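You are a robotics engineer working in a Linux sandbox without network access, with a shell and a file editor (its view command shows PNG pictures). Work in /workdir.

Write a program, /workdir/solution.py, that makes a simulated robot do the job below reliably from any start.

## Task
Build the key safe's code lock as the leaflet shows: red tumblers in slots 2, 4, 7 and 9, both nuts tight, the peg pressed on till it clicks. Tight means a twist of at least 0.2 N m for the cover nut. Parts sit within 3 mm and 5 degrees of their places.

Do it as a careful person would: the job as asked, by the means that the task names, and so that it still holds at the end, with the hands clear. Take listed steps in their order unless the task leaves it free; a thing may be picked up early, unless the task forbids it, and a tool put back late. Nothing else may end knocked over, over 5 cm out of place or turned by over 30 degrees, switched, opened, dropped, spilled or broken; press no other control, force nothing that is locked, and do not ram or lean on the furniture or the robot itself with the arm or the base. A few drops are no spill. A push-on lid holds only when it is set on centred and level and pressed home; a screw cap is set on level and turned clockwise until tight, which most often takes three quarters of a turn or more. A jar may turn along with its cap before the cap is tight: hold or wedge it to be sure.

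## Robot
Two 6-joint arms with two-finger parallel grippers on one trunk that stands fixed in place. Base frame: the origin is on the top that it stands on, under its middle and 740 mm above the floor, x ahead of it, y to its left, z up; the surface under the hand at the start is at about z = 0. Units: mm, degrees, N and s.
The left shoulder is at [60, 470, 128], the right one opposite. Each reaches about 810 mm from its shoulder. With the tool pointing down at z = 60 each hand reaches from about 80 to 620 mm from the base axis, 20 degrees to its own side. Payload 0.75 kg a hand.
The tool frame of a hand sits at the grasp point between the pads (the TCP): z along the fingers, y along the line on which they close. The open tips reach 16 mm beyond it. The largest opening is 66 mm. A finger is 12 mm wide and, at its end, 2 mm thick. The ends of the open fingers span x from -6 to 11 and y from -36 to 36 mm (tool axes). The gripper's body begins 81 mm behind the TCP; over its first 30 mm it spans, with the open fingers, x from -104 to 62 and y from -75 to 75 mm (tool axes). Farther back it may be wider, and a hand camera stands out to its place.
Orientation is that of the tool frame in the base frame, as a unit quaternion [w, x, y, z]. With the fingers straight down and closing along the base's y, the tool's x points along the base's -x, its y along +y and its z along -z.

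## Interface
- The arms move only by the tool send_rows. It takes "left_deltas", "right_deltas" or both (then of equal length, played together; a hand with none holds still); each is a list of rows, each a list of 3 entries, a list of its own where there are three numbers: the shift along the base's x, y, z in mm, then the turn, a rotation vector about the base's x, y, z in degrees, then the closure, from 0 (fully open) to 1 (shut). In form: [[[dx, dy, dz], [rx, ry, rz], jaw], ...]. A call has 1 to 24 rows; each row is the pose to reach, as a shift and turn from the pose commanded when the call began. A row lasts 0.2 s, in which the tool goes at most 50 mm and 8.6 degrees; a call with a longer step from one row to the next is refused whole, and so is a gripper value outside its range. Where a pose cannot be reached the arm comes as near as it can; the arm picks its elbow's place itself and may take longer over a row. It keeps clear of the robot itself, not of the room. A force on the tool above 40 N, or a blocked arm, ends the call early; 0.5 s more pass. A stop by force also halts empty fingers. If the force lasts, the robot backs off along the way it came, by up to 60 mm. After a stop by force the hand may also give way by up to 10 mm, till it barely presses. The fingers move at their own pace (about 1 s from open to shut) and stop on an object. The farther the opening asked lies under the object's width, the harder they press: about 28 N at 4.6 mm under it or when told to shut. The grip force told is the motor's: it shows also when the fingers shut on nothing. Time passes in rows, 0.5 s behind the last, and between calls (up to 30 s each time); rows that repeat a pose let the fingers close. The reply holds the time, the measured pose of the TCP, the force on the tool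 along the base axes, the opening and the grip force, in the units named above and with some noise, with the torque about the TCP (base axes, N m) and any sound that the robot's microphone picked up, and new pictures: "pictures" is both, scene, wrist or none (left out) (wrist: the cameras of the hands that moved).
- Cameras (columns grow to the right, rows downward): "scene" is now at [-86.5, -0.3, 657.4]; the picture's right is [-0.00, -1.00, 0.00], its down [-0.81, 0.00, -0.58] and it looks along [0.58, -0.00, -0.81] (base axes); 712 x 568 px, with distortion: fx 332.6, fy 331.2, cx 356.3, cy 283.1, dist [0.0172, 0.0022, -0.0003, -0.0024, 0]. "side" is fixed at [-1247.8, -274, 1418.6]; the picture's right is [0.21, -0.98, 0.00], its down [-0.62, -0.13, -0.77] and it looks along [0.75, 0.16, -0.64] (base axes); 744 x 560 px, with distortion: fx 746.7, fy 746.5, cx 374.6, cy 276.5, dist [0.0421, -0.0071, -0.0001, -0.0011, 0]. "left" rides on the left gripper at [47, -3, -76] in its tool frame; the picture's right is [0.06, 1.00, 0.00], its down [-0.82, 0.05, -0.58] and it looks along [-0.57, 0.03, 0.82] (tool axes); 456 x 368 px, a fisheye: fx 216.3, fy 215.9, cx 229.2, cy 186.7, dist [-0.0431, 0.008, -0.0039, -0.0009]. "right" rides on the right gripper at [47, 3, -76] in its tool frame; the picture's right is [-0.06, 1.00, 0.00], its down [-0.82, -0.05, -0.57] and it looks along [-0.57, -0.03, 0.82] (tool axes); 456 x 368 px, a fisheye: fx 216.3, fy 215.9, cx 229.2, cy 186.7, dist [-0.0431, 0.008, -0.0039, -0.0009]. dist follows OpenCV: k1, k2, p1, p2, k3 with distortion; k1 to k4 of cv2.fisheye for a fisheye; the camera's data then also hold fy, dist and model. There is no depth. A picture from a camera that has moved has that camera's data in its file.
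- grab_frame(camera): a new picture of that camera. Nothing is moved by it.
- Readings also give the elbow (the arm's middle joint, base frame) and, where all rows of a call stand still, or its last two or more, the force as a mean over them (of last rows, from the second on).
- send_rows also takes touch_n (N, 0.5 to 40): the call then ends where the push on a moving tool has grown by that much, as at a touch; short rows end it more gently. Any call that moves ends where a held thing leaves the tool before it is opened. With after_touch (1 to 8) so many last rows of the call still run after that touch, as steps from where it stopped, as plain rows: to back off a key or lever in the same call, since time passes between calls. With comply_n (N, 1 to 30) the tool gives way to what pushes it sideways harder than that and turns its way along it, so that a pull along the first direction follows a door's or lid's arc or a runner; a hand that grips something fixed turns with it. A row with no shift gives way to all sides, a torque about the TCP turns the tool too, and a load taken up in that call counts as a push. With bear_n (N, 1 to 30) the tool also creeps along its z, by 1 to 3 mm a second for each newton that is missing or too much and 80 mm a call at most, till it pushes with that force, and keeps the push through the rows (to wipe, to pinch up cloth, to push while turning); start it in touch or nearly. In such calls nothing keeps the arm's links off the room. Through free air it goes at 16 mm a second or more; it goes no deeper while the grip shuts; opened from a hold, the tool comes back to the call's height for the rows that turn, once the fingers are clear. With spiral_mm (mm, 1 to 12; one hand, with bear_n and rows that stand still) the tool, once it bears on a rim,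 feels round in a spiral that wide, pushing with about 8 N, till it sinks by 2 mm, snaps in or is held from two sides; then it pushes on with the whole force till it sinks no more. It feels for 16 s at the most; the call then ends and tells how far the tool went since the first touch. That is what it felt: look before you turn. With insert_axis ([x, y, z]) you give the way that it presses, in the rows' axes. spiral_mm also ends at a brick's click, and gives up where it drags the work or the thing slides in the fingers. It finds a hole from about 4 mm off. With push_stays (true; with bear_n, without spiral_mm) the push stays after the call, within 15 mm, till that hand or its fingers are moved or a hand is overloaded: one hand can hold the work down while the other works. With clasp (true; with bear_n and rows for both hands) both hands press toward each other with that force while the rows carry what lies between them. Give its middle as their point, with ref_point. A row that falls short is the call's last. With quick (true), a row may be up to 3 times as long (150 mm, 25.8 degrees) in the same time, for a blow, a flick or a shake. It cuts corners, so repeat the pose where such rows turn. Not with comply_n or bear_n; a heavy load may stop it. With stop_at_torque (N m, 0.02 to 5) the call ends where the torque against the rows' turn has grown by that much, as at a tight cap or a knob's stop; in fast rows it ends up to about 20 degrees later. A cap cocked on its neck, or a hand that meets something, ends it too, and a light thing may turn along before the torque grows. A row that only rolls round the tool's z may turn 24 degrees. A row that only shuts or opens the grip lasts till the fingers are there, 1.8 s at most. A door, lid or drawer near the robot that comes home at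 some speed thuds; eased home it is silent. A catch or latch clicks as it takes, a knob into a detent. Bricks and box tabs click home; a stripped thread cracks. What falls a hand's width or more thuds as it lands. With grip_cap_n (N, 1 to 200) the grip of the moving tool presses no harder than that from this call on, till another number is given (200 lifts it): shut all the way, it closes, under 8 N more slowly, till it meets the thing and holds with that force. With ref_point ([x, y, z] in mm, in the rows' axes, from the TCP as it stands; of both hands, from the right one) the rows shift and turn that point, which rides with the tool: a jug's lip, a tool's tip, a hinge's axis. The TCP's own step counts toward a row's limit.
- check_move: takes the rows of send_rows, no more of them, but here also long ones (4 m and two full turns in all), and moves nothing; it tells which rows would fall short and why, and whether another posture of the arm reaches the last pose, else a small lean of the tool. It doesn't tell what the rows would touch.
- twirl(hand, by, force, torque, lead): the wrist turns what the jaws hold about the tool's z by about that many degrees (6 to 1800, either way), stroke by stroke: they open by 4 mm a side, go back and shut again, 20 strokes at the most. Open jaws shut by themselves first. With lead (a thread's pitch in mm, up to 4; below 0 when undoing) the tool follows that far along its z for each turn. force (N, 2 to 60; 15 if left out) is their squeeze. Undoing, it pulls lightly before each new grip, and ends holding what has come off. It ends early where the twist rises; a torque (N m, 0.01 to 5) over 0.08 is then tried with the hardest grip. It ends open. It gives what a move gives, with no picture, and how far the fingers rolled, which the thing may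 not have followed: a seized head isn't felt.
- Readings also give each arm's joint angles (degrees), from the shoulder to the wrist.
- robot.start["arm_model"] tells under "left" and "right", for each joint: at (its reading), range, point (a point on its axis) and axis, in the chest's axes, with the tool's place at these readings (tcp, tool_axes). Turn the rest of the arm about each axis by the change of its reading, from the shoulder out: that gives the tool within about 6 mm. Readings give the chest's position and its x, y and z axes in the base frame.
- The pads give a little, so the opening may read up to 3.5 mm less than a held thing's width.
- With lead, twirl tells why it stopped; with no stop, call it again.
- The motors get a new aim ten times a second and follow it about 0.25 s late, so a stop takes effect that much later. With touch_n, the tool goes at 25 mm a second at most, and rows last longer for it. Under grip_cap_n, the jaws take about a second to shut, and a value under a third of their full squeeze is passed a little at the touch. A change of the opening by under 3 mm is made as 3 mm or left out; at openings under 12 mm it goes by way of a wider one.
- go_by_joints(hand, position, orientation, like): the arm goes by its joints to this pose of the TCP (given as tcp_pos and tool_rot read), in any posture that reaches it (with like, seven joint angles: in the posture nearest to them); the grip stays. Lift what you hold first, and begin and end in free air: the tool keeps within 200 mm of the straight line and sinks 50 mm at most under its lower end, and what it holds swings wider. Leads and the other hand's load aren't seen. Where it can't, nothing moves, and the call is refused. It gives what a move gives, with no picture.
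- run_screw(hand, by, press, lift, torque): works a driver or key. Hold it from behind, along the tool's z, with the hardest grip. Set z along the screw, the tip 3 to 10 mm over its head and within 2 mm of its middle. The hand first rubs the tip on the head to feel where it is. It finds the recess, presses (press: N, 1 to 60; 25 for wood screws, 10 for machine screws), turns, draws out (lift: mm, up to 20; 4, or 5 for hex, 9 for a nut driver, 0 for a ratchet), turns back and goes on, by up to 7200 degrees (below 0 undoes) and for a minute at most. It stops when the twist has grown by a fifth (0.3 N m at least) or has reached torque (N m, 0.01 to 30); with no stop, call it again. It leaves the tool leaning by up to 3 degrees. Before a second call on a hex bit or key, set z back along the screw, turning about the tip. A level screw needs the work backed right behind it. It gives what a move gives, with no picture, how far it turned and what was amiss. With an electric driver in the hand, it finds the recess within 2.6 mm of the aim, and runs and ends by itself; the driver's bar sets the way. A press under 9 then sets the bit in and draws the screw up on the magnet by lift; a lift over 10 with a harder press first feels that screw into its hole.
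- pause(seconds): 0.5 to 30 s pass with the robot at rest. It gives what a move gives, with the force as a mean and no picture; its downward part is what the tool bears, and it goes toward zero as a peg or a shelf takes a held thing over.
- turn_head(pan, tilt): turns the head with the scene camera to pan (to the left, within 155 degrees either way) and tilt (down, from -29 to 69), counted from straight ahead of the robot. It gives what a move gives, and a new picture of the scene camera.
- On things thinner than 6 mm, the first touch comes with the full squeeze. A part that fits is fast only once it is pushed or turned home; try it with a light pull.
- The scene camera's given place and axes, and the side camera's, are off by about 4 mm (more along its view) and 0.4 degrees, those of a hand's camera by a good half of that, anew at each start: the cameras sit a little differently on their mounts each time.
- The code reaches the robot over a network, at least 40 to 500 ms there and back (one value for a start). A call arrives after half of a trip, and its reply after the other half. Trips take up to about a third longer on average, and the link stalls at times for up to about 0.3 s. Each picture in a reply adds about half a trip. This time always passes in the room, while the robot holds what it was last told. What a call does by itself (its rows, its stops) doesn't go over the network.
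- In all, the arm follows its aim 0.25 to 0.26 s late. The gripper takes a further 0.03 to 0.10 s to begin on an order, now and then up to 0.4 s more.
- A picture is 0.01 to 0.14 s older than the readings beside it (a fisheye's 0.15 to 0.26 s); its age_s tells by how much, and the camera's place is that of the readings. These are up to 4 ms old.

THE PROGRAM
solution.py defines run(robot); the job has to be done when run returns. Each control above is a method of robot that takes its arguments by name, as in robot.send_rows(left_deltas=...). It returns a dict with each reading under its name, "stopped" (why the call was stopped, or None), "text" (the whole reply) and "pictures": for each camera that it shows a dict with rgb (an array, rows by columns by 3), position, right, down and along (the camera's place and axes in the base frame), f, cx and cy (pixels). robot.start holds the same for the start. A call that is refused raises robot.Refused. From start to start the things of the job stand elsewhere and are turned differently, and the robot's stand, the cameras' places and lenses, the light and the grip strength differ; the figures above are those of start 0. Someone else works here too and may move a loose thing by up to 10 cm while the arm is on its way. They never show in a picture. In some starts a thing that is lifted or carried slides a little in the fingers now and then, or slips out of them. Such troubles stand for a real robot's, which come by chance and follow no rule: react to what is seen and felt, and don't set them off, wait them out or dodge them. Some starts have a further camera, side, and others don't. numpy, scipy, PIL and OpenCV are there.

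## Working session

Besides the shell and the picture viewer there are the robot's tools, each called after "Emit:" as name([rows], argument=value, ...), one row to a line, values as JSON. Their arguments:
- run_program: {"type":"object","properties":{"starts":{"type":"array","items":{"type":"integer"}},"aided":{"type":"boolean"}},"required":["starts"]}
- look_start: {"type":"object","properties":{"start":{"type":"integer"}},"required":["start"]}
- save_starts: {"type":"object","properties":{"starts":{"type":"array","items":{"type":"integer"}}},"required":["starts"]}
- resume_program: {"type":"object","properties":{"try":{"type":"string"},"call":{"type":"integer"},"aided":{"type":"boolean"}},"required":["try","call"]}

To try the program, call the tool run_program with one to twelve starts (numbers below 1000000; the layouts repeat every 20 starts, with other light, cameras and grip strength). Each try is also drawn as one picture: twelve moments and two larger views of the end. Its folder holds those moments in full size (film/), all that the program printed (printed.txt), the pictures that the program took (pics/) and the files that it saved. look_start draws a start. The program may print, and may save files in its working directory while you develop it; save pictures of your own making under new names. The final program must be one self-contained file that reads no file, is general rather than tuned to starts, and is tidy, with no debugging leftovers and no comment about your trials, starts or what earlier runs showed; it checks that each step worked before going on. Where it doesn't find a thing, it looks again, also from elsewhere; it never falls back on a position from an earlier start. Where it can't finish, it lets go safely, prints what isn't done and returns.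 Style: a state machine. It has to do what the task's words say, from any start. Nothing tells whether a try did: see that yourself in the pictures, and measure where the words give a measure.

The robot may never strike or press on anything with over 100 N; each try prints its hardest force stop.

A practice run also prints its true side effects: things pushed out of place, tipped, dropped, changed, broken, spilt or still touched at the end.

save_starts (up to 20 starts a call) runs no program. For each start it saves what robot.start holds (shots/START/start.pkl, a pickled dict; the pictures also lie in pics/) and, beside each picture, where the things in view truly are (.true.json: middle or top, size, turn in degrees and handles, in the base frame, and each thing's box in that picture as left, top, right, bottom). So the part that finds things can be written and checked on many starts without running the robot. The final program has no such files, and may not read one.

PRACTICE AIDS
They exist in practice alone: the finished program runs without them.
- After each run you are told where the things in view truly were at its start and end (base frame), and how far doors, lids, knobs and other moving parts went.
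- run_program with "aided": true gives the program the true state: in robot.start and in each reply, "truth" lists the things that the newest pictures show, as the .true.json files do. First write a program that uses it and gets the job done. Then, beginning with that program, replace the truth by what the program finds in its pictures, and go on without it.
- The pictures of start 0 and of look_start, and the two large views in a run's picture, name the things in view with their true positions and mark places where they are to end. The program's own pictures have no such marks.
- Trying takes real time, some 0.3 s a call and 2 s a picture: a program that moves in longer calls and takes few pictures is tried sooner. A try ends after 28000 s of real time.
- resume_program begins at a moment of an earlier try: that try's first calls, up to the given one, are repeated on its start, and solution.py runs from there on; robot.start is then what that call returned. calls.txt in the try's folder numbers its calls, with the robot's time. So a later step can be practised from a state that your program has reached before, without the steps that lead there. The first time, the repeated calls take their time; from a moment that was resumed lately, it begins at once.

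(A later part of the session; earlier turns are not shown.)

```bash
cd /workdir && cat src/10_geometry.py src/20_view.py src/30_board.py
```

```text
"""Builds the key safe's code lock with two arms.

Poses are 4x4 matrices in mm and degrees. Unless named otherwise they are in the board frame:
its origin is on the table under the place of the lock case, its axes are the work board's.
"""
import itertools
import re
from dataclasses import dataclass, replace
from enum import Enum

import cv2
import numpy as np
from scipy.spatial.transform import Rotation

inv = np.linalg.inv
norm = np.linalg.norm
X, Y, Z = 0, 1, 2


class Setback(Exception):
    """Something did not go as expected; the job looks again and goes on from there."""


# ---------------------------------------------------------------- geometry

def shift(x=0.0, y=0.0, z=0.0):
    x, y, z = np.broadcast_arrays(x, y, z)
    pose = np.tile(np.eye(4), x.shape + (1, 1))
    pose[..., :3, 3] = np.stack([x, y, z], -1)
    return pose


def turn(axis, degrees):
    angle = np.radians(degrees)
    pose = np.tile(np.eye(4), np.shape(angle) + (1, 1))
    i, j = (axis + 1) % 3, (axis + 2) % 3
    pose[..., i, i] = pose[..., j, j] = np.cos(angle)
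    pose[..., j, i] = np.sin(angle)
    pose[..., i, j] = -np.sin(angle)
    return pose


def twist(vector):
    """The pose given by a shift and a rotation vector."""
    pose = np.eye(4)
    pose[:3, :3] = cv2.Rodrigues(np.radians(vector[3:6]))[0]
    pose[:3, 3] = vector[:3]
    return pose


def untwist(pose):
    return np.r_[pose[:3, 3], Rotation.from_matrix(pose[:3, :3]).as_rotvec(degrees=True)]


def nudge(pose, vector):
    """The pose shifted along, and turned on the spot about, the axes of its parent frame."""
    moved = twist(vector)
    moved[:3, :3] = moved[:3, :3] @ pose[:3, :3]
    moved[:3, 3] += pose[:3, 3]
    return moved


def gap(start, end):
    """The vector that nudges one pose onto another."""
    return np.r_[end[:3, 3] - start[:3, 3], untwist(end @ inv(start))[3:]]


def carry(pose, points):
    return np.atleast_2d(points) @ np.swapaxes(pose[..., :3, :3], -1, -2) + pose[..., None, :3, 3]


def unit(vectors):
    return vectors / (norm(vectors, axis=-1, keepdims=True) + 1e-12)


def angle_between(a, b):
    return np.degrees(np.arccos(np.clip(np.sum(unit(a) * unit(b), -1), -1, 1)))


def tilt_of(pose):
    """How far the pose's z axis is off the vertical, be it up or down."""
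    return np.degrees(np.arccos(np.abs(pose[..., 2, 2]).clip(0, 1)))


def grid(*axes):
    return np.array(list(itertools.product(*axes)), float)


def solve(residuals, x, prior, scale, steps=3):
    """Robust least squares with a zero-mean prior; gives the solution and its information."""
    for _ in range(steps):
        r = residuals(x)
        jacobian = np.array([residuals(x + step) - r for step in np.eye(len(x)) * 0.01]).T * 100
        weighted = jacobian.T / (1 + (r / scale) ** 2)
        information = weighted @ jacobian
        x = x - np.linalg.solve(information + prior, weighted @ r + prior @ x)
    return x, information


# ---------------------------------------------------------------- pictures

class View:
    """One picture with its lens and the pose of its camera."""

    def __init__(self, picture):
        self.rgb = cv2.GaussianBlur(np.asarray(picture["rgb"], np.float32), (0, 0), 0.7)
        self.focal = np.array([picture["f"], picture.get("fy", picture["f"])])
        self.centre = np.array([picture["cx"], picture["cy"]])
        self.fisheye = picture.get("model") == "fisheye"
        self.dist = np.array(picture.get("dist", [0] * 5), float)
        axes = np.array([picture["right"], picture["down"], picture["along"]]).T
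        self.pose = shift(*picture["position"])
        self.pose[:3, :3] = Rotation.from_matrix(axes).as_matrix()
        self.clear = np.ones(self.rgb.shape[:2], np.uint8)
        if self.fisheye:
            rows, columns = np.indices(self.clear.shape)
            self.clear[np.hypot(columns - self.centre[0], rows - self.centre[1]) > self.focal[0]] = 0

    def project(self, points, pose=None):
        pose = self.pose if pose is None else pose
        p = (points - pose[:3, 3]) @ pose[:3, :3]
        k = self.dist
        if self.fisheye:
            r = np.hypot(p[..., 0], p[..., 1]) + 1e-9
            angle = np.arctan2(r, p[..., 2])
            a = np.minimum(angle, 1.3) ** 2
            bent = angle * (1 + a * (k[0] + a * (k[1] + a * (k[2] + a * k[3]))))
            return p[..., :2] * (bent / r)[..., None] * self.focal + self.centre
        depth = np.maximum(p[..., 2], 0.25 * norm(p, axis=-1))
        x, y = p[..., 0] / depth, p[..., 1] / depth
        r = x * x + y * y
        gain = 1 + r * (k[0] + r * (k[1] + r * k[4]))
        return np.stack([x * gain + 2 * k[2] * x * y + k[3] * (r + 2 * x * x),
                         y * gain + 2 * k[3] * x * y + k[2] * (r + 2 * y * y)], -1) * self.focal + self.centre

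    def rays(self, pixels):
        plane = ((np.reshape(pixels, (-1, 1, 2)) - self.centre) / self.focal).astype(float)
        undistort = cv2.fisheye.undistortPoints if self.fisheye else cv2.undistortPoints
        plane = undistort(plane, np.eye(3), self.dist)[:, 0]
        return unit(np.c_[plane, np.ones(len(plane))]) @ self.pose[:3, :3].T

    def hit(self, pixels, height):
        """Where the pixels' rays meet the level plane at that height."""
        rays, eye = self.rays(pixels), self.pose[:3, 3]
        return eye + rays * ((height - eye[2]) / np.minimum(rays[:, 2], -1e-3))[:, None]


def sample(image, pixels):
    if not pixels.size:
        return np.zeros(pixels.shape[:-1] + image.shape[2:], image.dtype)
    places = np.reshape(pixels, (-1, pixels.shape[-2], 2)).astype(np.float32)
    return cv2.remap(image, places, None, cv2.INTER_LINEAR).reshape(pixels.shape[:-1] + image.shape[2:])


def disc(size):
    return cv2.getStructuringElement(cv2.MORPH_ELLIPSE, (int(size) | 1,) * 2)


def edge_normals(view, points, tangents, outwards, pose=None):
    """Pixels of edge points, their normals in the picture and the pixels per mm along those."""
    pixels = view.project(points, pose)
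    along = view.project(points + 0.1 * tangents, pose) - pixels
    normals = unit(np.c_[along[:, 1], -along[:, 0]])
    gain = 10 * np.sum((view.project(points + 0.1 * outwards, pose) - pixels) * normals, 1)
    return pixels, normals * np.sign(gain)[:, None], np.abs(gain)


def seek_edges(image, pixels, normals, reach):
    """Where the image falls most steeply along each normal, and how steeply (0: nowhere)."""
    steps = np.arange(-reach - 1, reach + 1.01, 0.5)
    profile = sample(image, pixels[:, None] + normals[:, None] * steps[:, None])
    fall = (profile[:, :-4] - profile[:, 4:]) / 2
    best = fall.argmax(1)
    inner = best.clip(1, fall.shape[1] - 2)
    before, peak, after = (fall[np.arange(len(best)), inner + i] for i in (-1, 0, 1))
    offset = steps[2:-2][inner] + (0.25 * (before - after) / np.minimum(before - 2 * peak + after, -1e-6)).clip(-1, 1)
    return pixels + normals * offset[:, None], np.where(best == inner, peak, 0)


# ---------------------------------------------------------------- the board and the lock case

MAT_TOP, RACK_TOP, CASE_TOP, RAIL_TOP, STUD_TOP = 12.0, 21.3, 37.0, 52.0, 72.0
SLOTS = {digit: (28.0 if i < 5 else -28.0, 50.0 - 25 * (i % 5))
         for i, digit in enumerate((1, 2, 3, 4, 5, 6, 7, 8, 9, 0))}
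CODE = (2, 4, 7, 9)
CHANNEL, POCKET, STUDS = (0.0, 11.0), (0.0, -55.0), ((0.0, 83.0), (0.0, -83.0))
RACKS = ((-45.0, 230.0), (45.0, 230.0))


@dataclass(eq=False)
class Box:
    pose: np.ndarray
    half: np.ndarray


def block(centre, half_x, half_y, top, bottom=0.0):
    return Box(shift(*centre, (top + bottom) / 2), np.array([half_x, half_y, (top - bottom) / 2]))


def moved(pose, boxes):
    return [Box(pose @ box.pose, box.half) for box in boxes]


BOARD = block((45, 0), 160, 350, MAT_TOP, -50)
BOARD_BOXES = [block((0, 0), 2000, 2000, 0, -200), BOARD] + [block(rack, 16, 98, RACK_TOP) for rack in RACKS]
CASE_BOXES = [block((0, 0), 52, 98, CASE_TOP)] + [block(stud, 39.4, 7.1, RAIL_TOP) for stud in STUDS]
STUD_BOXES = [block(stud, 3, 3, STUD_TOP) for stud in STUDS]


def in_boxes(boxes, points):
    """The points in each box's own frame, and the boxes' half sizes."""
    return carry(inv([box.pose for box in boxes]), points), np.array([box.half for box in boxes])[:, None]


def distances(boxes, points):
    """Signed distance of every point from every box."""
    local, half = in_boxes(boxes, points)
    x, y, z = np.moveaxis(np.abs(local) - half, -1, 0)
    return np.sqrt(x.clip(0) ** 2 + y.clip(0) ** 2 + z.clip(0) ** 2) + np.maximum(np.maximum(x, y), z).clip(None, 0)


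def hidden(eye, points, boxes, margin=1.5):
    """Which points lie behind or deep in one of the boxes; a box does not hide its own surface."""
    local, half = in_boxes(boxes, points)
    way = in_boxes(boxes, eye)[0] - local + 1e-9
    low, high = (-half - margin - local) / way, (half + margin - local) / way
    enter, leave = np.minimum(low, high).max(-1), np.maximum(low, high).min(-1)
    return ((enter > 0) & (enter < 1) & (leave > enter) | (np.abs(local) < half - 1.5).all(-1)).any(0)


def rim(centre, half_x, half_y, height, spacing, hole=False):
    """Edge points of a level rectangle: place, and direction from bright to dark."""
    rows = []
    for normal in np.array([(1, 0), (-1, 0), (0, 1), (0, -1)]):
        side = np.abs(normal[::-1]) * (half_x, half_y)
        for t in np.linspace(-1, 1, max(4, int(2 * side.max() / spacing) + 1))[1:-1]:
            rows.append([*(centre + normal * (half_x, half_y) + t * side), height, *(-normal if hole else normal), 0])
    return np.array(rows)


def bench_edges():
    """Edge points, their directions, which are the case's, and which show only if a wall faces the camera."""
    around = carry(turn(Z, np.arange(0, 360, 30)), [1, 0, 0])[:, 0]
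    board = [rim((45, 0), 156, 346, MAT_TOP, 10, hole=True)] + [rim(rack, 16, 98, RACK_TOP, 9) for rack in RACKS]
    board_rims = [rim((x, y + 40 * i), 7.5, 4.5, RACK_TOP, 4, hole=True) for x, y in RACKS for i in range(-2, 3)]
    case_rims = [rim(slot, 7.55, 4.7, CASE_TOP, 3, hole=True) for slot in SLOTS.values()]
    case_rims += [rim(stud, 39.4, 7.1, RAIL_TOP, 7) for stud in STUDS]
    case_rims += [rim(CHANNEL, 6.6, 50.7, CASE_TOP, 6, hole=True), np.c_[(*POCKET, CASE_TOP) + 7.6 * around, -around]]
    groups = [np.vstack(board), np.vstack(board_rims), rim((0, 0), 52, 98, CASE_TOP, 6), np.vstack(case_rims)]
    group = np.repeat(np.arange(4), [len(rows) for rows in groups])
    return *np.split(np.vstack(groups), 2, 1), group >= 2, group % 2 == 1


EDGES, EDGE_OUTWARDS, ON_CASE, NEEDS_WALL = bench_edges()
EDGE_BIAS = 0.14
CASE_JUMP = 7.0


def off_mat(view):
    """For each pixel, from -1 on the mat to 1 on wood and steel."""
    red, green = view.rgb[..., 0], view.rgb[..., 1]
    return np.clip(10 * (red - green) / (red + green + 10) + 1, -1, 1) * view.clear


class Bench:
    """Where the lock case and the parts are, as far as it is known."""

    def __init__(self):
        self.case = np.eye(4)
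        self.case_spread = np.zeros((3, 3))
        self.parts = []

    def doubt_case(self, mm):
        """The case stands loose on the board, so it may have slid by about that much."""
        self.case_spread += np.diag(np.clip((9, 9, 2) - self.case_spread.diagonal(), 0, np.square([mm, mm, mm / 2])))

    def move_case(self, case):
        for part in self.parts:
            if part.seated:
                part.pose = case @ inv(self.case) @ part.pose
        self.case = case

    def fixtures(self):
        return BOARD_BOXES + moved(self.case, CASE_BOXES + STUD_BOXES)

    def boxes(self, *but):
        parts = [part for part in self.parts if part not in but]
        return self.fixtures() + [box for part in parts for box in moved(part.pose, part.kind.boxes)]

    def support_height(self, points):
        """The height of what a thing rests on at these places."""
        boxes = BOARD_BOXES + moved(self.case, CASE_BOXES[:1])
        boxes += [moved(part.pose, COVER.boxes)[0] for part in self.parts if part.kind is COVER]
        local, half = in_boxes(boxes, points)
        tops = np.array([[box.pose[2, 3] + box.half[2]] for box in boxes])
        return np.max((np.abs(local) < half)[..., :2].all(-1) * tops, 0)

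    def shifted_case(self, x):
        return nudge(self.case, [x[0], x[1], 0, 0, 0, x[2]])

    def edges(self, case, chosen=slice(None)):
        return np.where(ON_CASE[chosen, None], carry(case, EDGES[chosen]), EDGES[chosen])

    def visible_edges(self, view, case, boxes):
        points = self.edges(case)
        outwards = np.where(ON_CASE[:, None], EDGE_OUTWARDS @ case[:3, :3].T, EDGE_OUTWARDS)
        pixels, normals, gain = edge_normals(view, points, np.cross(outwards, [0, 0, 1]), outwards)
        to_eye = view.pose[:3, 3] - points
        wall_pixels = 10 * view.focal[0] * np.sum(to_eye * outwards, 1) / np.sum(to_eye ** 2, 1)
        seen = (sample(view.clear, pixels) > 0) & (gain > 0.25) & (~NEEDS_WALL | (wall_pixels > 3))
        seen &= ~ON_CASE | (unit(to_eye)[:, 2] > 0.3)
        seen[seen] = ~hidden(view.pose[:3, 3], points[seen], boxes)
        seen[seen] = (distances(boxes, points[seen])[len(self.fixtures()):] > 1.5).all(0)  # not round filled seats
        return np.flatnonzero(seen), pixels[seen], normals[seen]

    def search_turn(self, view):
        """The turn of the camera that lays the long outlines best on the mat's borders."""
        chosen, _, normals = self.visible_edges(view, self.case, self.boxes())
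        points, normals = self.edges(self.case, chosen)[~NEEDS_WALL[chosen]], normals[~NEEDS_WALL[chosen]]
        image = cv2.GaussianBlur(off_mat(view), (0, 0), 3)

        def score(vector):
            pixels = view.project(points, view.pose @ twist(vector))
            return np.sum(sample(image, pixels - 4 * normals) - sample(image, pixels + 4 * normals))

        steps = np.arange(-9.1, 9.2, 1.3)
        best = max(grid([0], [0], [0], steps, steps, np.arange(-8, 8.1, 2)), key=score)
        return gap(view.pose, view.pose @ twist(best))

    def register(self, view, covariance, lost=False):
        """Corrects camera and case by the edges in the picture. Gives the information on the camera, or None."""
        guess, boxes = view.pose, self.boxes()
        image = view.rgb[..., 0] / max(np.percentile(view.rgb[::4, ::4, 0], 90), 60)
        self.doubt_case(0.08)
        prior = np.zeros((9, 9))
        prior[:6, :6], prior[6:, 6:] = inv(covariance), inv(self.case_spread)
        x = np.r_[self.search_turn(view) if lost else np.zeros(6), 0, 0, 0]
        for reach in (12, 8, 5, 3, 2, 2) if lost or self.case_spread[:2].max() > 4 else (7, 4, 2, 2):
            view.pose = nudge(guess, x)
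            expected, pixels, normals = self.visible_edges(view, self.shifted_case(x[6:]), boxes)
            view.pose = guess
            found, strength = seek_edges(image, pixels, normals, reach)
            chosen, found, normals = (a[strength > 0.03] for a in (expected, found, normals))
            if len(chosen) < 15:
                return None

            def residuals(x):
                projected = view.project(self.edges(self.shifted_case(x[6:]), chosen), nudge(guess, x))
                return np.sum((projected - found) * normals, 1) + EDGE_BIAS

            x, information = solve(residuals, x, prior / 2, reach / 4)
        if np.sum(np.abs(residuals(x)) < 1) < 0.5 * len(expected) or norm(x[6:8]) > CASE_JUMP:
            return None
        view.pose = nudge(guess, x)
        self.move_case(self.shifted_case(x[6:]))
        posterior = inv(2 * information + prior)
        self.case_spread = posterior[6:, 6:]
        return inv(posterior[:6, :6]) - prior[:6, :6]

    def find_case(self, view):
        """The case's rough pose by its whole outline on the mat, which unlike its slots has no look-alike."""
        steps, image, size = np.arange(-220, 221, 2.0), off_mat(view), CASE_BOXES[0].half[1::-1].astype(int) | 1
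        places, turns, scores = grid(steps, steps, [CASE_TOP]), self.case @ turn(Z, np.arange(-20, 21, 2)), []
        for pose in turns:
            plan = sample(image, view.project(carry(pose, places)).reshape(len(steps), -1, 2))
            inner, outer = (cv2.boxFilter(plan, -1, size + border, normalize=False) for border in (0, 16))
            scores.append((2 * inner - outer).ravel() / np.prod(size + 16))
        i, j = np.unravel_index(np.argmax(scores), np.shape(scores))
        return turns[i] @ shift(*places[j, :2]) if scores[i][j] > 0.55 else self.case

    def find_base(self, view):
        """The robot's base in the board frame, from a picture of the head camera; None without a board."""
        white = np.median(view.rgb[view.rgb[..., 2] >= np.percentile(view.rgb[..., 2], 88)], 0)
        red, green, blue = np.moveaxis((view.rgb + 5) / white, -1, 0)
        mat = ((green > 1.27 * red) & (blue > 1.27 * red) & (blue < 1.35 * green)).astype(np.uint8)
        count, labels, stats, _ = cv2.connectedComponentsWithStats(cv2.morphologyEx(mat, cv2.MORPH_OPEN, disc(3)))
        if count < 2:
            return None
        rows, columns = np.nonzero(labels == 1 + stats[1:, cv2.CC_STAT_AREA].argmax())
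        centre, size, angle = cv2.minAreaRect(view.hit(np.c_[columns, rows], MAT_TOP)[:, :2].astype(np.float32))
        angle = (angle + (90 if size[0] > size[1] else 0) + 90) % 180 - 90
        reported = view.pose
        view.pose = inv(shift(*centre) @ turn(Z, angle) @ shift(-BOARD.pose[0, 3])) @ reported
        if self.register(view, np.diag([15, 15, 15, 1, 1, 1]) ** 2) is None:
            return None
        base = turn(Z, gap(reported, view.pose)[5])
        return shift(*(view.pose[:2, 3] - (base @ reported)[:2, 3])) @ base
```

```bash
cd /workdir && cat src/50_arm.py src/60_plan.py
```

```text
# ---------------------------------------------------------------- the arms

UPPER_ARM, FOREARM, WRIST_TO_TCP = np.array([59.55, 0.0, 300.0]), 300.0, 199.75
JOINT_LIMITS = np.array([[-150, -60, -72, -150, 10, -165], [150, 66, 81, 150, 120, 165]])
STIFFNESS = np.array([0.75, 4.6, 3.96, 0.18, 0.65, 0.18])  # N m per degree
DROOP = np.diag([0, 0.78, 0.62, 0.57, 0.42, 0])  # degrees per unit of gravity load
DROOP[1, 2], DROOP[1, 4], DROOP[2, 4] = 0.77, 0.2, 0.25
FULL_OPENING = 66.0
TIP, PAD = np.array([4.3, 0.0, 16.0]), np.array([3.8, 0.0, 12.5])
DOWN = turn(Y, 180)


def chain(shoulder, q):
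    """The frames of upper arm, forearm, wrist and tool in the base frame."""
    q = np.moveaxis(q, -1, 0)
    upper = shift(*shoulder) @ turn(Z, q[0]) @ turn(Y, q[1])
    fore = upper @ shift(*UPPER_ARM) @ turn(Y, q[2])
    wrist = fore @ shift(FOREARM) @ turn(X, q[3]) @ turn(Y, q[4])
    return upper, fore, wrist, wrist @ turn(X, q[5]) @ shift(WRIST_TO_TCP) @ turn(Y, 90)


def inverse_chain(shoulder, tool):
    """The joint angles for tool poses in the base frame; out of reach, the elbow comes out straight."""
    wrist = tool[..., :3, 3] - WRIST_TO_TCP * tool[..., :3, 2] - shoulder
    out, up, reach, upper = np.hypot(wrist[..., 0], wrist[..., 1]), wrist[..., 2], norm(wrist, axis=-1), norm(UPPER_ARM)
    cosine = (upper ** 2 + reach ** 2 - FOREARM ** 2) / (2 * upper * reach)
    rise = np.arctan2(up, out) + np.arccos(np.clip(cosine, -1, 1))
    waist = np.degrees(np.arctan2(wrist[..., 1], wrist[..., 0]))
    lean = np.degrees(np.arctan2(UPPER_ARM[2], UPPER_ARM[0]) - rise)
    slope = -np.degrees(np.arctan2(up - upper * np.sin(rise), out - upper * np.cos(rise)))
    m = turn(Y, -slope) @ turn(Z, -waist) @ tool @ turn(Y, -90)
    hand = np.degrees([np.arctan2(m[..., 1, 0], -m[..., 2, 0]), np.arccos(m[..., 0, 0].clip(-1, 1)),
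                       np.arctan2(m[..., 0, 1], m[..., 0, 2])])
    return np.stack([waist, lean, slope - lean, *hand], -1)


def strain(q):
    """How awkward a posture is: infinite beyond the joints' ranges, high toward the ends of elbow and wrist."""
    within = ((q > JOINT_LIMITS[0]) & (q < JOINT_LIMITS[1])).all(-1)
    cost = (np.maximum(np.abs(q[..., 2]) - 45, 0) / 20) ** 2 + (np.maximum(35 - q[..., 4], 0) / 20) ** 2
    return np.where(within, cost + (q[..., 3] / 110) ** 2 + (q[..., 5] / 300) ** 2, np.inf)


def both_fingers(points, opening):
    """Points given on the finger at +y, measured from its pad, for both fingers in the tool frame."""
    points = np.asarray(points) + (0, opening / 2, 0)
    return np.stack([points, points * (1, -1, 1)])


FINGER_EDGES = (((-0.8, 0, 15.2), (-26.4, 7.05, -55), (1, 1, 0), 0.04, 0.6, 24),
                ((9.4, 0.16, 15.2), (20.2, 24.7, -40), (0, -1, 0), 0.06, 0.6, 20),
                ((-0.8, 0, 15.2), (9.4, 0, 15.2), (0, 0, -1), 0.2, 0.8, 8))
FINGER_PIECES = (((-0.6, 0, 16), (9.3, 0, 16), (9.3, 2.4, 16), (21, 24, -40), (21, 5, -40), (-24, 6, -58),
                  (-22, 30, -58)),
                 ((27, 5, -46), (27, 30, -46), (34, 7, -58), (34, 36, -58), (30, 7, -78), (30, 60, -78),
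                  (-22, 7, -78), (-22, 60, -78), (-22, 6, -55)))


def find_mount(view, opening):
    """Corrects the camera's pose in the tool frame by the outline of the open fingers."""
    rows = [(np.add(a, t * np.subtract(b, a)), unit(np.subtract(b, a)), inward)
            for a, b, inward, first, last, count in FINGER_EDGES for t in np.linspace(first, last, count)]
    points, tangents, inwards = (both_fingers(column, width).reshape(-1, 3)
                                 for column, width in zip(zip(*rows), (opening, 0, 0)))
    light = np.sqrt(np.minimum(view.rgb.max(2), 150))
    normals = edge_normals(view, points, tangents, inwards)[1]
    shifts = grid(*[range(-8, 9)] * 3)
    pixels = view.project(points - shifts[:, None])
    contrast = sample(light, pixels - 3 * normals) - 1.5 * sample(light, pixels + 3 * normals)
    x = np.r_[shifts[contrast.mean(1).argmax()], 0, 0, 0]
    for reach in (6, 4, 2, 2):
        pixels, normals, _ = edge_normals(view, points, tangents, inwards, nudge(view.pose, x))
        found, strength = seek_edges(light if reach > 2 else view.rgb.mean(2) / 10, pixels, normals, reach)
        normals *= (strength > 0.25)[:, None]
        x = solve(lambda x: np.sum((view.project(points, nudge(view.pose, x)) - found) * normals, 1),
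                  x, np.diag([0.1, 0.1, 0.1, 200, 200, 200]), reach / 4)[0]
    return nudge(view.pose, x)


class Arm:
    """One arm: learns how its true pose differs from its readings, and how its joints trail a command."""

    OFFSET, PLAY, SAG, BASE, TOOL = (slice(i, i + 6) for i in range(0, 30, 6))
    PLAY_SPREAD = np.array([0.05, 0.05, 0.06, 0.1, 0.1, 0.15])
    BOARD_CREEP = np.array([0.05, 0.05, 0, 0, 0, 0.005])

    def __init__(self, robot, side, base):
        self.robot, self.side, self.base = robot, side, base
        self.sign = 1 if side == "left" else -1
        self.shoulder = np.array([60.0, 470.0 * self.sign, 128.0])
        self.parking = np.array([-8.0 * self.sign, -8, 10, 0, 88, -8 * self.sign])
        self.error = np.zeros(30)
        self.spread = np.diag(np.r_[0.9, 0.7, 0.8, 2.2, 2, 2, self.PLAY_SPREAD, 0, 0.3, 0.4, 0.3, 0.3, 0,
                                    4, 4, 0.5, 0.15, 0.15, 0.4, 0.4, 0.4, 0.4, 0.2, 0.2, 0.2] ** 2)
        self.trail = np.c_[np.zeros(6), [0.24, 0.55, 0.43, 0.06, 0.03, 0.3]]
        self.trail_spread = np.tile(np.diag([0.15, 0.08]) ** 2, (6, 1, 1))
        self.q, self.command, self.jaw, self.clicked = None, None, 0.0, False
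        self.tried = []
        self.read(robot.start)
        view = View(self.picture)
        view.pose = inv(chain(self.shoulder, self.q)[3]) @ view.pose
        self.mount = find_mount(view, self.opening)

    def read(self, reply):
        reading = shift(*reply[self.side + "_tcp_pos"])
        reading[:3, :3] = Rotation.from_quat(np.roll(reply[self.side + "_tool_rot"], -1)).as_matrix()
        q = inverse_chain(self.shoulder, reading)
        if self.q is not None:
            keep = np.ones(30)
            keep[self.PLAY] = np.exp(-np.abs(q - self.q).mean() / 10 - 0.08)
            self.error *= keep
            self.spread *= np.outer(keep, keep)
            self.spread[self.PLAY, self.PLAY] += np.diag((1 - keep[self.PLAY] ** 2) * self.PLAY_SPREAD ** 2)
        self.q, self.reply, self.opening = q, reply, reply[self.side + "_opening"]
        self.picture = (reply.get("pictures") or {}).get(self.side)
        self.clicked |= bool(re.search("heard:.*(snap|click)", reply.get("text", "")))

    def gravity_load(self, q):
        upper, fore, wrist, tool = chain(self.shoulder, q)
        load = np.zeros(np.shape(q))
        load[..., 1], load[..., 2] = -upper[..., 2, 0], fore[..., 2, 2]
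        moment = np.cross(tool[..., :3, 2], [0, 0, -1])
        load[..., 3], load[..., 4] = np.sum(moment * fore[..., :3, 0], -1), np.sum(moment * wrist[..., :3, 1], -1)
        return load

    def deviation(self, q, error):
        """How far the joints truly stand from their readings."""
        return error[self.OFFSET] + error[self.PLAY] + error[self.SAG] * self.gravity_load(q)

    def frames(self, q=None, error=None):
        q, error = self.q if q is None else q, self.error if error is None else error
        base = nudge(self.base, error[self.BASE])
        *links, tool = (base @ frame for frame in chain(self.shoulder, q + self.deviation(q, error)))
        return *links, tool @ twist(error[self.TOOL])

    def tool(self, q=None, error=None):
        return self.frames(q, error)[3]

    def joints(self, tool):
        """The readings at which the tool truly has these poses."""
        in_base = inv(nudge(self.base, self.error[self.BASE])) @ tool @ inv(twist(self.error[self.TOOL]))
        q = inverse_chain(self.shoulder, in_base)
        return q - self.deviation(q, self.error)

    def look(self, bench):
        """A picture of the hand camera; what it shows of the bench corrects the arm's model."""
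        view = View(self.picture or self.robot.grab_frame(camera=self.side)["pictures"][self.side])
        self.picture = None
        for piece in FINGER_PIECES:
            for finger in both_fingers(piece, self.opening):
                between = (finger + finger[:, None]).reshape(-1, 3) / 2
                cv2.fillConvexPoly(view.clear, cv2.convexHull(view.project(between, self.mount).astype(np.int32)), 0)
        view.clear = cv2.erode(view.clear, np.ones((7, 7)), borderValue=0)
        view.pose = self.tool() @ self.mount
        jacobian = np.array([gap(view.pose, self.tool(error=self.error + step) @ self.mount)
                             for step in np.eye(30) * 0.01]).T * 100
        self.spread[self.BASE, self.BASE] += np.diag(self.BOARD_CREEP ** 2)
        cross = self.spread @ jacobian.T
        covariance = jacobian @ cross
        information = bench.register(view, covariance, lost=np.trace(covariance[3:, 3:]) > 2)
        if information is not None:
            for _ in range(2):
                self.error += cross @ np.linalg.solve(covariance, gap(self.tool() @ self.mount, view.pose))
            self.spread -= cross @ np.linalg.solve(np.eye(6) + information @ covariance, information) @ cross.T
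            self.spread = (self.spread + self.spread.T) / 2
        return add_cues(view)

    def lead(self, q, heading):
        """The command that brings the joints to q against gravity and friction."""
        return q - self.gravity_load(q) @ DROOP.T + self.trail[:, 0] + heading * self.trail[:, 1]

    def learn_trail(self, heading, travel):
        miss = self.command - self.lead(self.q, heading)
        for j in range(6):
            self.trail_spread[j, 0, 0] += 5e-5 + 2e-4 * travel[:3].mean()
            if abs(heading[j]) > 0.9 and travel[j] > 0.4:
                row = np.array([1, heading[j]])
                cross = self.trail_spread[j] @ row
                gain = cross / (row @ cross + 0.2 ** 2)
                self.trail[j] += gain * miss[j].clip(-0.6, 0.6)
                self.trail_spread[j] -= np.outer(gain, cross)

    def take_command(self):
        """Commands the present pose outright, so that rows can count from a pose that is known."""
        command = self.lead(self.q, 0)
        pose = chain(self.shoulder, command)[3]
        try:
            self.read(self.robot.go_by_joints(
                hand=self.side, position=pose[:3, 3].tolist(), like=list(self.reply[self.side + "_joint angles"]),
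                orientation=np.roll(Rotation.from_matrix(pose[:3, :3]).as_quat(), 1).tolist()))
            self.command = self.q if self.reply["stopped"] else command
        except self.robot.Refused:  # after a stop, the robot holds the pose that it reads
            self.command = self.q

    def send(self, steps, picture=False, **options):
        """Sends rows. Tells whether they ran to their end; only a stop at a torque is no setback."""
        rows = [[step[:3].tolist(), step[3:].tolist(), self.jaw] for step in steps]
        if picture:
            options["pictures"] = "wrist"
        command, self.command = self.command, None
        self.read(self.robot.send_rows(**{self.side + "_deltas": rows}, **options))
        stopped = self.reply["stopped"]
        if not stopped and "out of reach" not in self.reply["text"]:
            self.command = command
        if stopped and "torque" not in stopped:
            raise Setback(stopped)
        return not stopped

    def rows_for(self, start, end):
        """How many rows the even way between two sets of joint angles takes."""
        poses = chain(self.shoulder, np.linspace(start, end, 13))[3]
        turned = Rotation.from_matrix((inv(poses[:-1]) @ poses[1:])[:, :3, :3]).magnitude()
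        return 12 * max(norm(np.diff(poses[:, :3, 3], axis=0), axis=1).max() / 46, np.degrees(turned.max()) / 8)

    def play(self, commands, picture=False):
        if self.command is None:
            self.take_command()
        poses = [chain(self.shoulder, self.command)[3]]
        for start, end in zip([self.command, *commands], commands):
            poses.extend(chain(self.shoulder, np.linspace(start, end, int(self.rows_for(start, end)) + 2)[1:])[3])
        poses += [poses[-1]] * picture
        self.command = commands[-1]
        for first in range(0, len(poses) - 1, 24):
            steps = [gap(poses[first], pose) for pose in poses[first + 1:first + 25]]
            self.send(steps, picture and first + 25 >= len(poses))

    def drive(self, path, picture=False):
        """Goes through joint targets, one to a row where they lie close. Gives the joints' last headings."""
        path = np.atleast_2d(path)
        heading = np.tanh(np.diff(np.vstack([self.q, path]), axis=0) / 0.04)
        self.play(self.lead(path, heading), picture)
        return heading[-1]

    def move(self, path, picture=False):
        """Drives through free air and eases into the goal."""
        path, before = np.vstack([self.q, path]), self.q
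        rows = self.rows_for(*path[-2:])
        easing = [path[-1] + (path[-2] - path[-1]) * left / rows for left in (0.5, 0.1) if rows > 2.5 * left]
        heading = self.drive([*path[1:-1], *easing, path[-1]], picture)
        if self.command is not None:
            self.learn_trail(heading, np.abs(self.q - before))

    def line(self, goal, step=12.0):
        """Joint targets along the straight line to a tool pose."""
        start = self.tool()
        way = gap(start, goal)
        count = int(max(norm(way[:3]) / step, norm(way[3:]) / 6)) + 1
        path = self.joints(np.array([nudge(start, way * (i + 1) / count) for i in range(count)]))
        return np.unwrap(np.vstack([self.q, path]), period=360, axis=0)[1:].clip(*JOINT_LIMITS * 1.04)

    def push(self, newtons):
        """Presses down on what the tool touches."""
        lever = (self.tool(self.q + np.eye(6) * 0.01)[:, 2, 3] - self.tool()[2, 3]) / np.radians(0.01) / 1000
        deflection = -newtons * lever / STIFFNESS
        self.play([self.lead(self.q, np.tanh(deflection / 0.2)) + deflection])

    def roll(self, angle, pace=22.0, **options):
        """Turns the last joint alone to that angle. Tells whether it got there."""
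        if self.command is None:
            self.take_command()
        way = angle - self.command[5]
        axis = np.r_[0, 0, 0, chain(self.shoulder, self.command)[3][:3, 2]]
        self.command = np.r_[self.command[:5], angle]
        calls = int(abs(way) / pace / 23) + 1
        steps = np.linspace(0, way / calls, int(abs(way) / calls / pace) + 2)[1:, None] * axis
        return all(self.send(steps, **options) for _ in range(calls))

    def twist_to(self, angle):
        """Rolls the upright hand clockwise. Gives the torque with which it ends, its own friction included."""
        self.roll(angle)
        return self.reply[self.side + "_moment"][2]

    def set_opening(self, opening):
        """The opening for the rows to come."""
        self.jaw = float(np.clip(1 - opening / FULL_OPENING, 0, 1))

    def grip(self, opening):
        self.set_opening(opening)
        self.send(np.zeros((1, 6)))


# ---------------------------------------------------------------- room to move

FINGER_BALLS = np.array([(x, y, 16 - depth, 0) for depth in (0, 3, 7, 12, 18, 25, 33, 42, 52)
                         for x in np.linspace(-0.8 - 0.37 * depth, 9.4 + 0.21 * depth, 3 + depth // 18)
                         for y in (0.06 * depth, 2.5 + 0.44 * depth)]
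                        + [(x, y, z, 16) for x in (-9, 18) for y, z in ((20, -55), (20, -72), (45, -80))])
HAND_BALLS = np.vstack([grid((-9, 19), np.linspace(-60, 60, 6), [-97], [20]), grid((-45, -80), [0], [-105], [30]),
                        grid([0], [0], (-135, -170, -200), [40]), (48, 0, -84, 22)])
FOREARM_BALLS = grid(np.linspace(0, 300, 7), [0], [0], [34])
SHOULDER_BALL = np.array([[0, 0, 300, 27.0]])
LEAFLET_FOOT, LEAFLET_LEAN = 228.0, 28.0
LOOSE_LAYER = block((0, 0), 2000, 2000, 45, -200)


def furniture(base, leaflet_foot=LEAFLET_FOOT):
    """The leaflet behind the board, and the robot's mast, its shoulders and the walls beside them."""
    leaflet = Box(shift(leaflet_foot) @ turn(Y, LEAFLET_LEAN) @ shift(80, 0, 170), np.array([80, 345, 170]))
    fixed = [block((0, 0), 50, 50, 30), block((0, 0), 26, 26, 700)]
    for side in (1, -1):
        fixed += [block((60, 470 * side), 95, 95, 25), block((60, 470 * side), 62, 62, 190),
                  block((0, 785 * side), 2000, 200, 2000)]
    return [leaflet, *moved(base, fixed)]


def clearances(arm, q, opening, boxes, load=None):
    """For each posture, how near the arm and the points of its load come to each box."""
    upper, fore, _, tool = arm.frames(np.atleast_2d(q))
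    fingers = [np.c_[finger, FINGER_BALLS[:, 3]] for finger in both_fingers(FINGER_BALLS[:, :3], opening)]
    hand = np.vstack([*fingers, HAND_BALLS] + ([] if load is None else [np.c_[load, np.zeros(len(load))]]))
    links = ((tool, hand), (fore, FOREARM_BALLS), (upper, SHOULDER_BALL))
    centres = np.concatenate([carry(frame, balls[:, :3]) for frame, balls in links], 1)
    radii = np.concatenate([balls[:, 3] for _, balls in links])
    low = centres[..., 2].min(0) - radii < 130
    result = np.full((len(centres), len(boxes)), 30.0)
    for i, box in enumerate(boxes):
        chosen = low | (box.half[2] > 50)
        if chosen.any():
            away = distances([box], centres[:, chosen].reshape(-1, 3)).reshape(len(centres), -1) - radii[chosen]
            result[:, i] = away.min(1)
    return result


def route(arm, goal, boxes, load=None):
    """Joint targets that lead to the goal and keep clear of the boxes."""
    boxes = boxes + [LOOSE_LAYER]
    opening = max(arm.opening, FULL_OPENING * (1 - arm.jaw))
    wanted = np.minimum(clearances(arm, [arm.q, goal], opening, boxes, load).min(0) - 1.5, 14)

    def raised(q, height):
        return arm.joints(shift(0, 0, height) @ arm.tool(q)).clip(*JOINT_LIMITS)

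    def hub(y):
        return np.r_[arm.joints(shift(30, arm.sign * y, 190) @ DOWN)[:5], (arm.q[5] + goal[5]) / 2].clip(*JOINT_LIMITS)

    heights = sorted(itertools.product((0, 40, 90), repeat=2), key=sum)
    ways = [([raised(arm.q, a)] if a else []) + middle + ([raised(goal, b)] if b else []) + [goal]
            for middle in ([], [hub(140)], [hub(280)]) for a, b in heights]
    spare = []
    for way in ways:
        postures = np.vstack([np.linspace(a, b, int(3 * arm.rows_for(a, b)) + 3) for a, b in zip([arm.q] + way, way)])
        spare.append((clearances(arm, postures, opening, boxes, load) - wanted).min())
        if spare[-1] >= 0:
            return way
    if max(spare) < -8:
        raise Setback("no free way for the arm")
    return ways[np.argmax(spare)]


def best_posture(arm, tools, costs, opening, boxes, margin):
    """The joint angles of the cheapest of these tool poses that is in reach and has room, or None."""
    q = arm.joints(tools)
    costs = costs + strain(q) + np.abs(q - arm.q)[:, 3:].sum(1) / 200
    order = np.argsort(costs)[:np.isfinite(costs).sum()]
    for first in range(0, len(order), 40):
        batch = order[first:first + 40]
        free = clearances(arm, q[batch], opening, boxes).min(1) > margin
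        if free.any():
            return q[batch[free.argmax()]]
    return None


def leaning_tools(tilts):
    """Tool turns that point down, or off that by the given angles toward all sides, with any roll."""
    side, tilt, roll = np.array([row for row in grid(range(0, 360, 30), tilts, range(0, 360, 30))
                                 if row[1] or not row[0]]).T
    return turn(Z, side) @ turn(Y, tilt) @ turn(Z, roll) @ DOWN


def viewpoint(arm, point, distance, boxes, earlier):
    """A posture from which the hand camera sees the point, and from another side than in the earlier views."""
    tools = shift(*point) @ leaning_tools((0, 15, 30, 45)) @ shift(6, 0, -distance)
    eyes = (tools @ arm.mount)[:, :3, 3]
    others = [box for box, away in zip(boxes, distances(boxes, point)[:, 0]) if away > 3]
    costs = (angle_between(eyes - point, [0, 0, 1]) / 15 - 2) ** 2 / 2
    costs += 3 * hidden(eyes, point[None], others, 2)
    for view in earlier:
        costs += (np.maximum(42 - angle_between(eyes - point, view.pose[:3, 3] - point), 0) / 10) ** 2
    return best_posture(arm, tools, costs, FULL_OPENING, boxes, 14)


# ---------------------------------------------------------------- how to take a part and where to put it

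PAD_POINTS = grid(np.linspace(-0.5, 9, 5), [0], (9, 11, 13, 15))
BACK_OFF = 32.0
SPOTS = grid((-85, 95, 125, 155), range(-300, 301, 40), [MAT_TOP + 15])


@dataclass(eq=False)
class Transfer:
    """One pick and place. The part goes from origin to goal; grasp is the tool's pose in the part's frame."""
    arm: Arm
    part: Part
    origin: np.ndarray
    grasp: np.ndarray
    width: float
    opening: float
    cost: float
    goal: np.ndarray = None
    to_seat: bool = False


def backed_off(tools, distance=BACK_OFF):
    """Tool poses moved up, within the plane of the pads."""
    across = tools[..., :3, 1]
    up = unit((0, 0, 1) - across * across[..., 2:])
    return shift(*np.moveaxis(up * distance, -1, 0)) @ tools


def room_along(arm, tools, opening, boxes, heights=(0, 14, BACK_OFF)):
    """The room at the tool poses and above them. The ground may come nearer than other things."""
    q = arm.joints(np.concatenate([backed_off(tools, height) for height in heights]))
    room = clearances(arm, q, opening, boxes)
    room[:, [box in BOARD_BOXES[:2] for box in boxes]] += 1.5
    return room.min(1).reshape(len(heights), -1).min(0)


def effort_at(arm, tools):
    """The strain at the tool poses and above them. What the arm has tried in vain costs more, or is ruled out."""
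    low, high = arm.joints(tools), arm.joints(backed_off(tools, BACK_OFF + 8))
    repeats = sum((norm(tools[:, :3, 3] - pose[:3, 3], axis=1) < 25)
                  & (np.sum(tools[:, :3, :3] * pose[:3, :3], (1, 2)) > 2.7) for pose in arm.tried)
    usable = (np.abs(high - low).max(-1) < 45) & (repeats < 2)
    return np.where(usable, np.maximum(strain(low), strain(high)) + 3 * repeats, np.inf)


def picks(arm, part, boxes, margin):
    """The ways in which the arm can take the part where it lies."""
    found = []
    for pinch in part.kind.pinches:
        slope = abs((part.pose @ pinch.frame)[2, 1])
        if slope > (0.3 if part.kind.round else 0.72):
            continue
        x, z, pitch = np.array([(*spot, pitch) for spot in pinch.spots for pitch in range(0, 360, 10)]).T
        on_face = shift(x, 0, z) @ turn(Y, pitch)
        on_face = np.vstack([on_face, on_face @ turn(Z, 180)]) @ shift(*-PAD)
        touching = (np.abs(carry(on_face, PAD_POINTS)[..., ::2]) < pinch.face).all(-1).mean(-1)
        grasps = pinch.frame @ on_face
        tools = part.pose @ grasps
        costs = effort_at(arm, tools) + (tilt_of(tools) / 60) ** 2 + pinch.cost + 5 * slope ** 2
        costs += 4 * (1 - touching) ** 2 + np.tile(np.abs(x) + np.abs(z), 2) / 20
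        chosen = np.flatnonzero(np.isfinite(costs) & (tools[:, 2, 2] < -0.45) & (touching > 0.4))
        if len(chosen):  # the shut fingers must not catch a neighbour too
            chosen = chosen[room_along(arm, tools[chosen], pinch.width, boxes, [0]) > margin]
        for slack, extra in ((14, 0), (7, 1)):
            if len(chosen):
                room = room_along(arm, tools[chosen], pinch.width + slack, boxes)
                tight = 0.4 * np.maximum(5 - room, 0) + extra
                found += [Transfer(arm, part, part.pose, grasps[i], pinch.width, pinch.width + slack, costs[i] + cost)
                          for i, cost in zip(chosen[room > margin], tight[room > margin])]
                chosen = chosen[room < 3]
    return sorted(found, key=lambda pick: pick.cost)


def complete(options, goals, goal_costs, boxes, tilt_weight):
    """The cheapest of one arm's picks, with the one of the goals that it can be brought to; or None."""
    if not options or not len(goals):
        return None
    grasps = np.array([pick.grasp for pick in options])
    goal_of, pick_of = np.nonzero((goals[:, 2, :3] @ grasps[:, :3, 2].T < -0.3)
                                  & (np.abs(goals[:, 2, :3] @ grasps[:, :3, 1].T) < 0.1))
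    tools = goals[goal_of] @ grasps[pick_of]
    costs = np.array([pick.cost for pick in options])[pick_of] + goal_costs[goal_of]
    costs += tilt_weight * (tilt_of(tools) / 45) ** 2 + effort_at(options[0].arm, tools)
    order = np.argsort(costs)[:np.isfinite(costs).sum()]
    misses = np.zeros(len(options))
    for i in order:
        pick = options[pick_of[i]]
        if misses[pick_of[i]] < 6 and misses.sum() < 600:
            if room_along(pick.arm, tools[i][None], pick.width + 8, boxes)[0] > 2.5:
                return replace(pick, goal=goals[goal_of[i]], cost=costs[i])
            misses[pick_of[i]] += 1
    return None


def spots_for(part, rests, boxes):
    """Poses in which the part can be set down on a free piece of the mat, and what each costs.

    A lying part is easiest to stand up when its top points toward a shoulder; it is never laid the same way again.
    """
    room = distances([box for box in boxes if box not in BOARD_BOXES[:2]], SPOTS).min(0)
    goals, costs = [], []
    for rest in rests:
        spare = room - norm(carry(rest, part.kind.corners)[:, :2], axis=1).max()
        cost = (np.maximum(45 - spare, 0) / 20) ** 2 + np.abs(np.abs(SPOTS[:, 1]) - 60) / 200
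        cost[(spare < 14) | (norm(SPOTS - part.centre, axis=1) < 30)] = np.inf
        turns = [turn(Z, yaw) @ rest @ symmetry for yaw in range(0, 360, 30) for symmetry in part.kind.symmetries]
        turns = np.unique(np.round(turns, 9) + 0.0, axis=0)
        awkward = 3 * np.abs(turns[:, 0, 2] + 0.85) + 3 * (np.abs(turns[:, :2, 2] @ part.pose[:2, 2]) > 0.94)
        for i in np.argsort(cost)[:min(8, np.isfinite(cost).sum())]:
            goals += list(rested(part.kind, rest, SPOTS[i], MAT_TOP) @ inv(rest) @ turns)
            costs += list(cost[i] + awkward)
    return np.reshape(goals, (-1, 4, 4)), np.array(costs)


def plan_transfer(arms, part, seat, boxes, margin):
    """Takes the part to its seat if that can be done; else to a free spot, as near to upright as can be."""
    options = [picks(arm, part, boxes, margin) for arm in arms]

    def cheapest(goals, costs, tilt_weight):
        plans = [complete(ways, goals, costs, boxes, tilt_weight) for ways in options]
        return min(filter(None, plans), key=lambda plan: plan.cost, default=None)

    if not any(options):
        return None
    if seat is not None:
        plan = cheapest(seat @ part.kind.symmetries, np.zeros(len(part.kind.symmetries)), 1.5)
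        if plan:
            return replace(plan, to_seat=True)
    for rests in part.kind.rests:
        plan = cheapest(*spots_for(part, rests, boxes), 0.7)
        if plan:
            return plan
    return None


def plan_set_down(transfer, boxes):
    """A spot for the part in the fingers: on a face if that can be done, else as it hangs in the upright hand."""
    part, transfer = transfer.part, replace(transfer, to_seat=False)
    hanging = DOWN @ inv(transfer.grasp)
    hanging[:3, 3] = 0
    for lift, rests in itertools.product((0, 8, 18), [] if part.kind is COVER else [*part.kind.rests, [hanging]]):
        goals, costs = spots_for(part, rests, boxes)
        plan = complete([transfer], shift(0, 0, lift) @ goals, costs, boxes, 0.7)
        if plan:
            return plan
    return replace(transfer, goal=transfer.origin)
```

```bash
cd /workdir && cat build.sh; ls dev; cat dev/ed.py; cat dev/ev.sh; cat dev/t.sh; cat dev/stop.txt; ls; df -h /workdir | tail -1
```

```text
#!/bin/bash
# usage: build.sh [final | RESUME-tuple]
cd /workdir
python - "$@" <<'PY'
import glob,sys
s='\n\n\n'.join(open(f).read().strip('\n') for f in sorted(glob.glob('src/*.py')))+'\n'
a=sys.argv[1:]
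if a[:1]!=['final']:
    s+='\n'+open('dev/rec.py').read()+open('dev/hook.py').read()
    if a: s=s.replace('RESUME=None','RESUME='+a[0])
open('solution.py','w').write(s);compile(s,'s','exec')
PY
an2.py
an3.py
ba.py
calls.py
cam0.py
e1.py
e2.py
e3.py
e4.py
e5.py
e6.py
e7.py
e8.py
e9.py
e_probe.py
ed.py
ev.sh
exp_ident.py
exp_views.py
fault.txt
fingerba.py
fr.py
fr2.py
fr3.py
fr4.py
fr5.py
fr6.py
fr7.py
fr8.py
hook.py
ikfit.py
kfit.py
kin0.py
lib.py
mkload.py
mkset.py
plot.py
quant.py
quant2.py
rec.py
shapeba.py
show.py
showpair.py
showreg.py
stiff.py
stop.txt
sum.sh
t.sh
t_case.py
t_case2.py
t_close.py
t_cover.py
t_find.py
t_flip.py
t_flip2.py
t_nut.py
t_plan.py
t_probe.py
t_reach.py
t_scene.py
t_true.py
tq.sh
x1.py
import glob
def sub(f,*pairs):
    p=f if '/' in f else glob.glob(f'/workdir/src/{f}*')[0];s=open(p).read()
    for a,b in zip(pairs[::2],pairs[1::2]):
        if '…' in a:
            x,y=a.split('…');assert s.count(x)==1,(s.count(x),x);i=s.index(x);j=s.index(y,i+len(x));s=s[:i]+b+s[j:]
        else: assert s.count(a)==1,(s.count(a),a);s=s.replace(a,b)
    open(p,'w').write(s)
# only the events
for d in /workdir/runs/$1_*; do echo "== ${d##*start} $(grep -E '^[A-Z]+ #' $d/trace.txt | tail -1) maxpeck $(bash -c "grep -E '^PICK|lower' $d/trace.txt" | awk '/^PICK/{c=0} /lower -/{c++; if(c>m)m=c} END{print m}') regNONE $(grep -c NONE $d/trace.txt)"; awk '{if(match($0,/#[0-9]+/)){n=substr($0,RSTART,RLENGTH)}} /^SEARCH/{printf " SEARCH%s",n} /^!!|Error/&&!/is built/{s=$0;sub(/stopped in row [0-9]+ /,"",s);printf " %s{%s}",n,substr(s,4,62)}' $d/trace.txt | cut -c1-900; done
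t () 
{ 
    awk -v a=$2 -v b=$3 '{if(match($0,/#[0-9]+/)){n=substr($0,RSTART+1,RLENGTH-1)+0}} n>=a&&n<=b' runs/$1/trace.txt | cut -c1-140
}
t>3800
build.sh
data
dev
mont.py
old
pics
runs
shots
solution.py
src
start0
tmp
/dev/vda        252G   12G   70G  15% /
```

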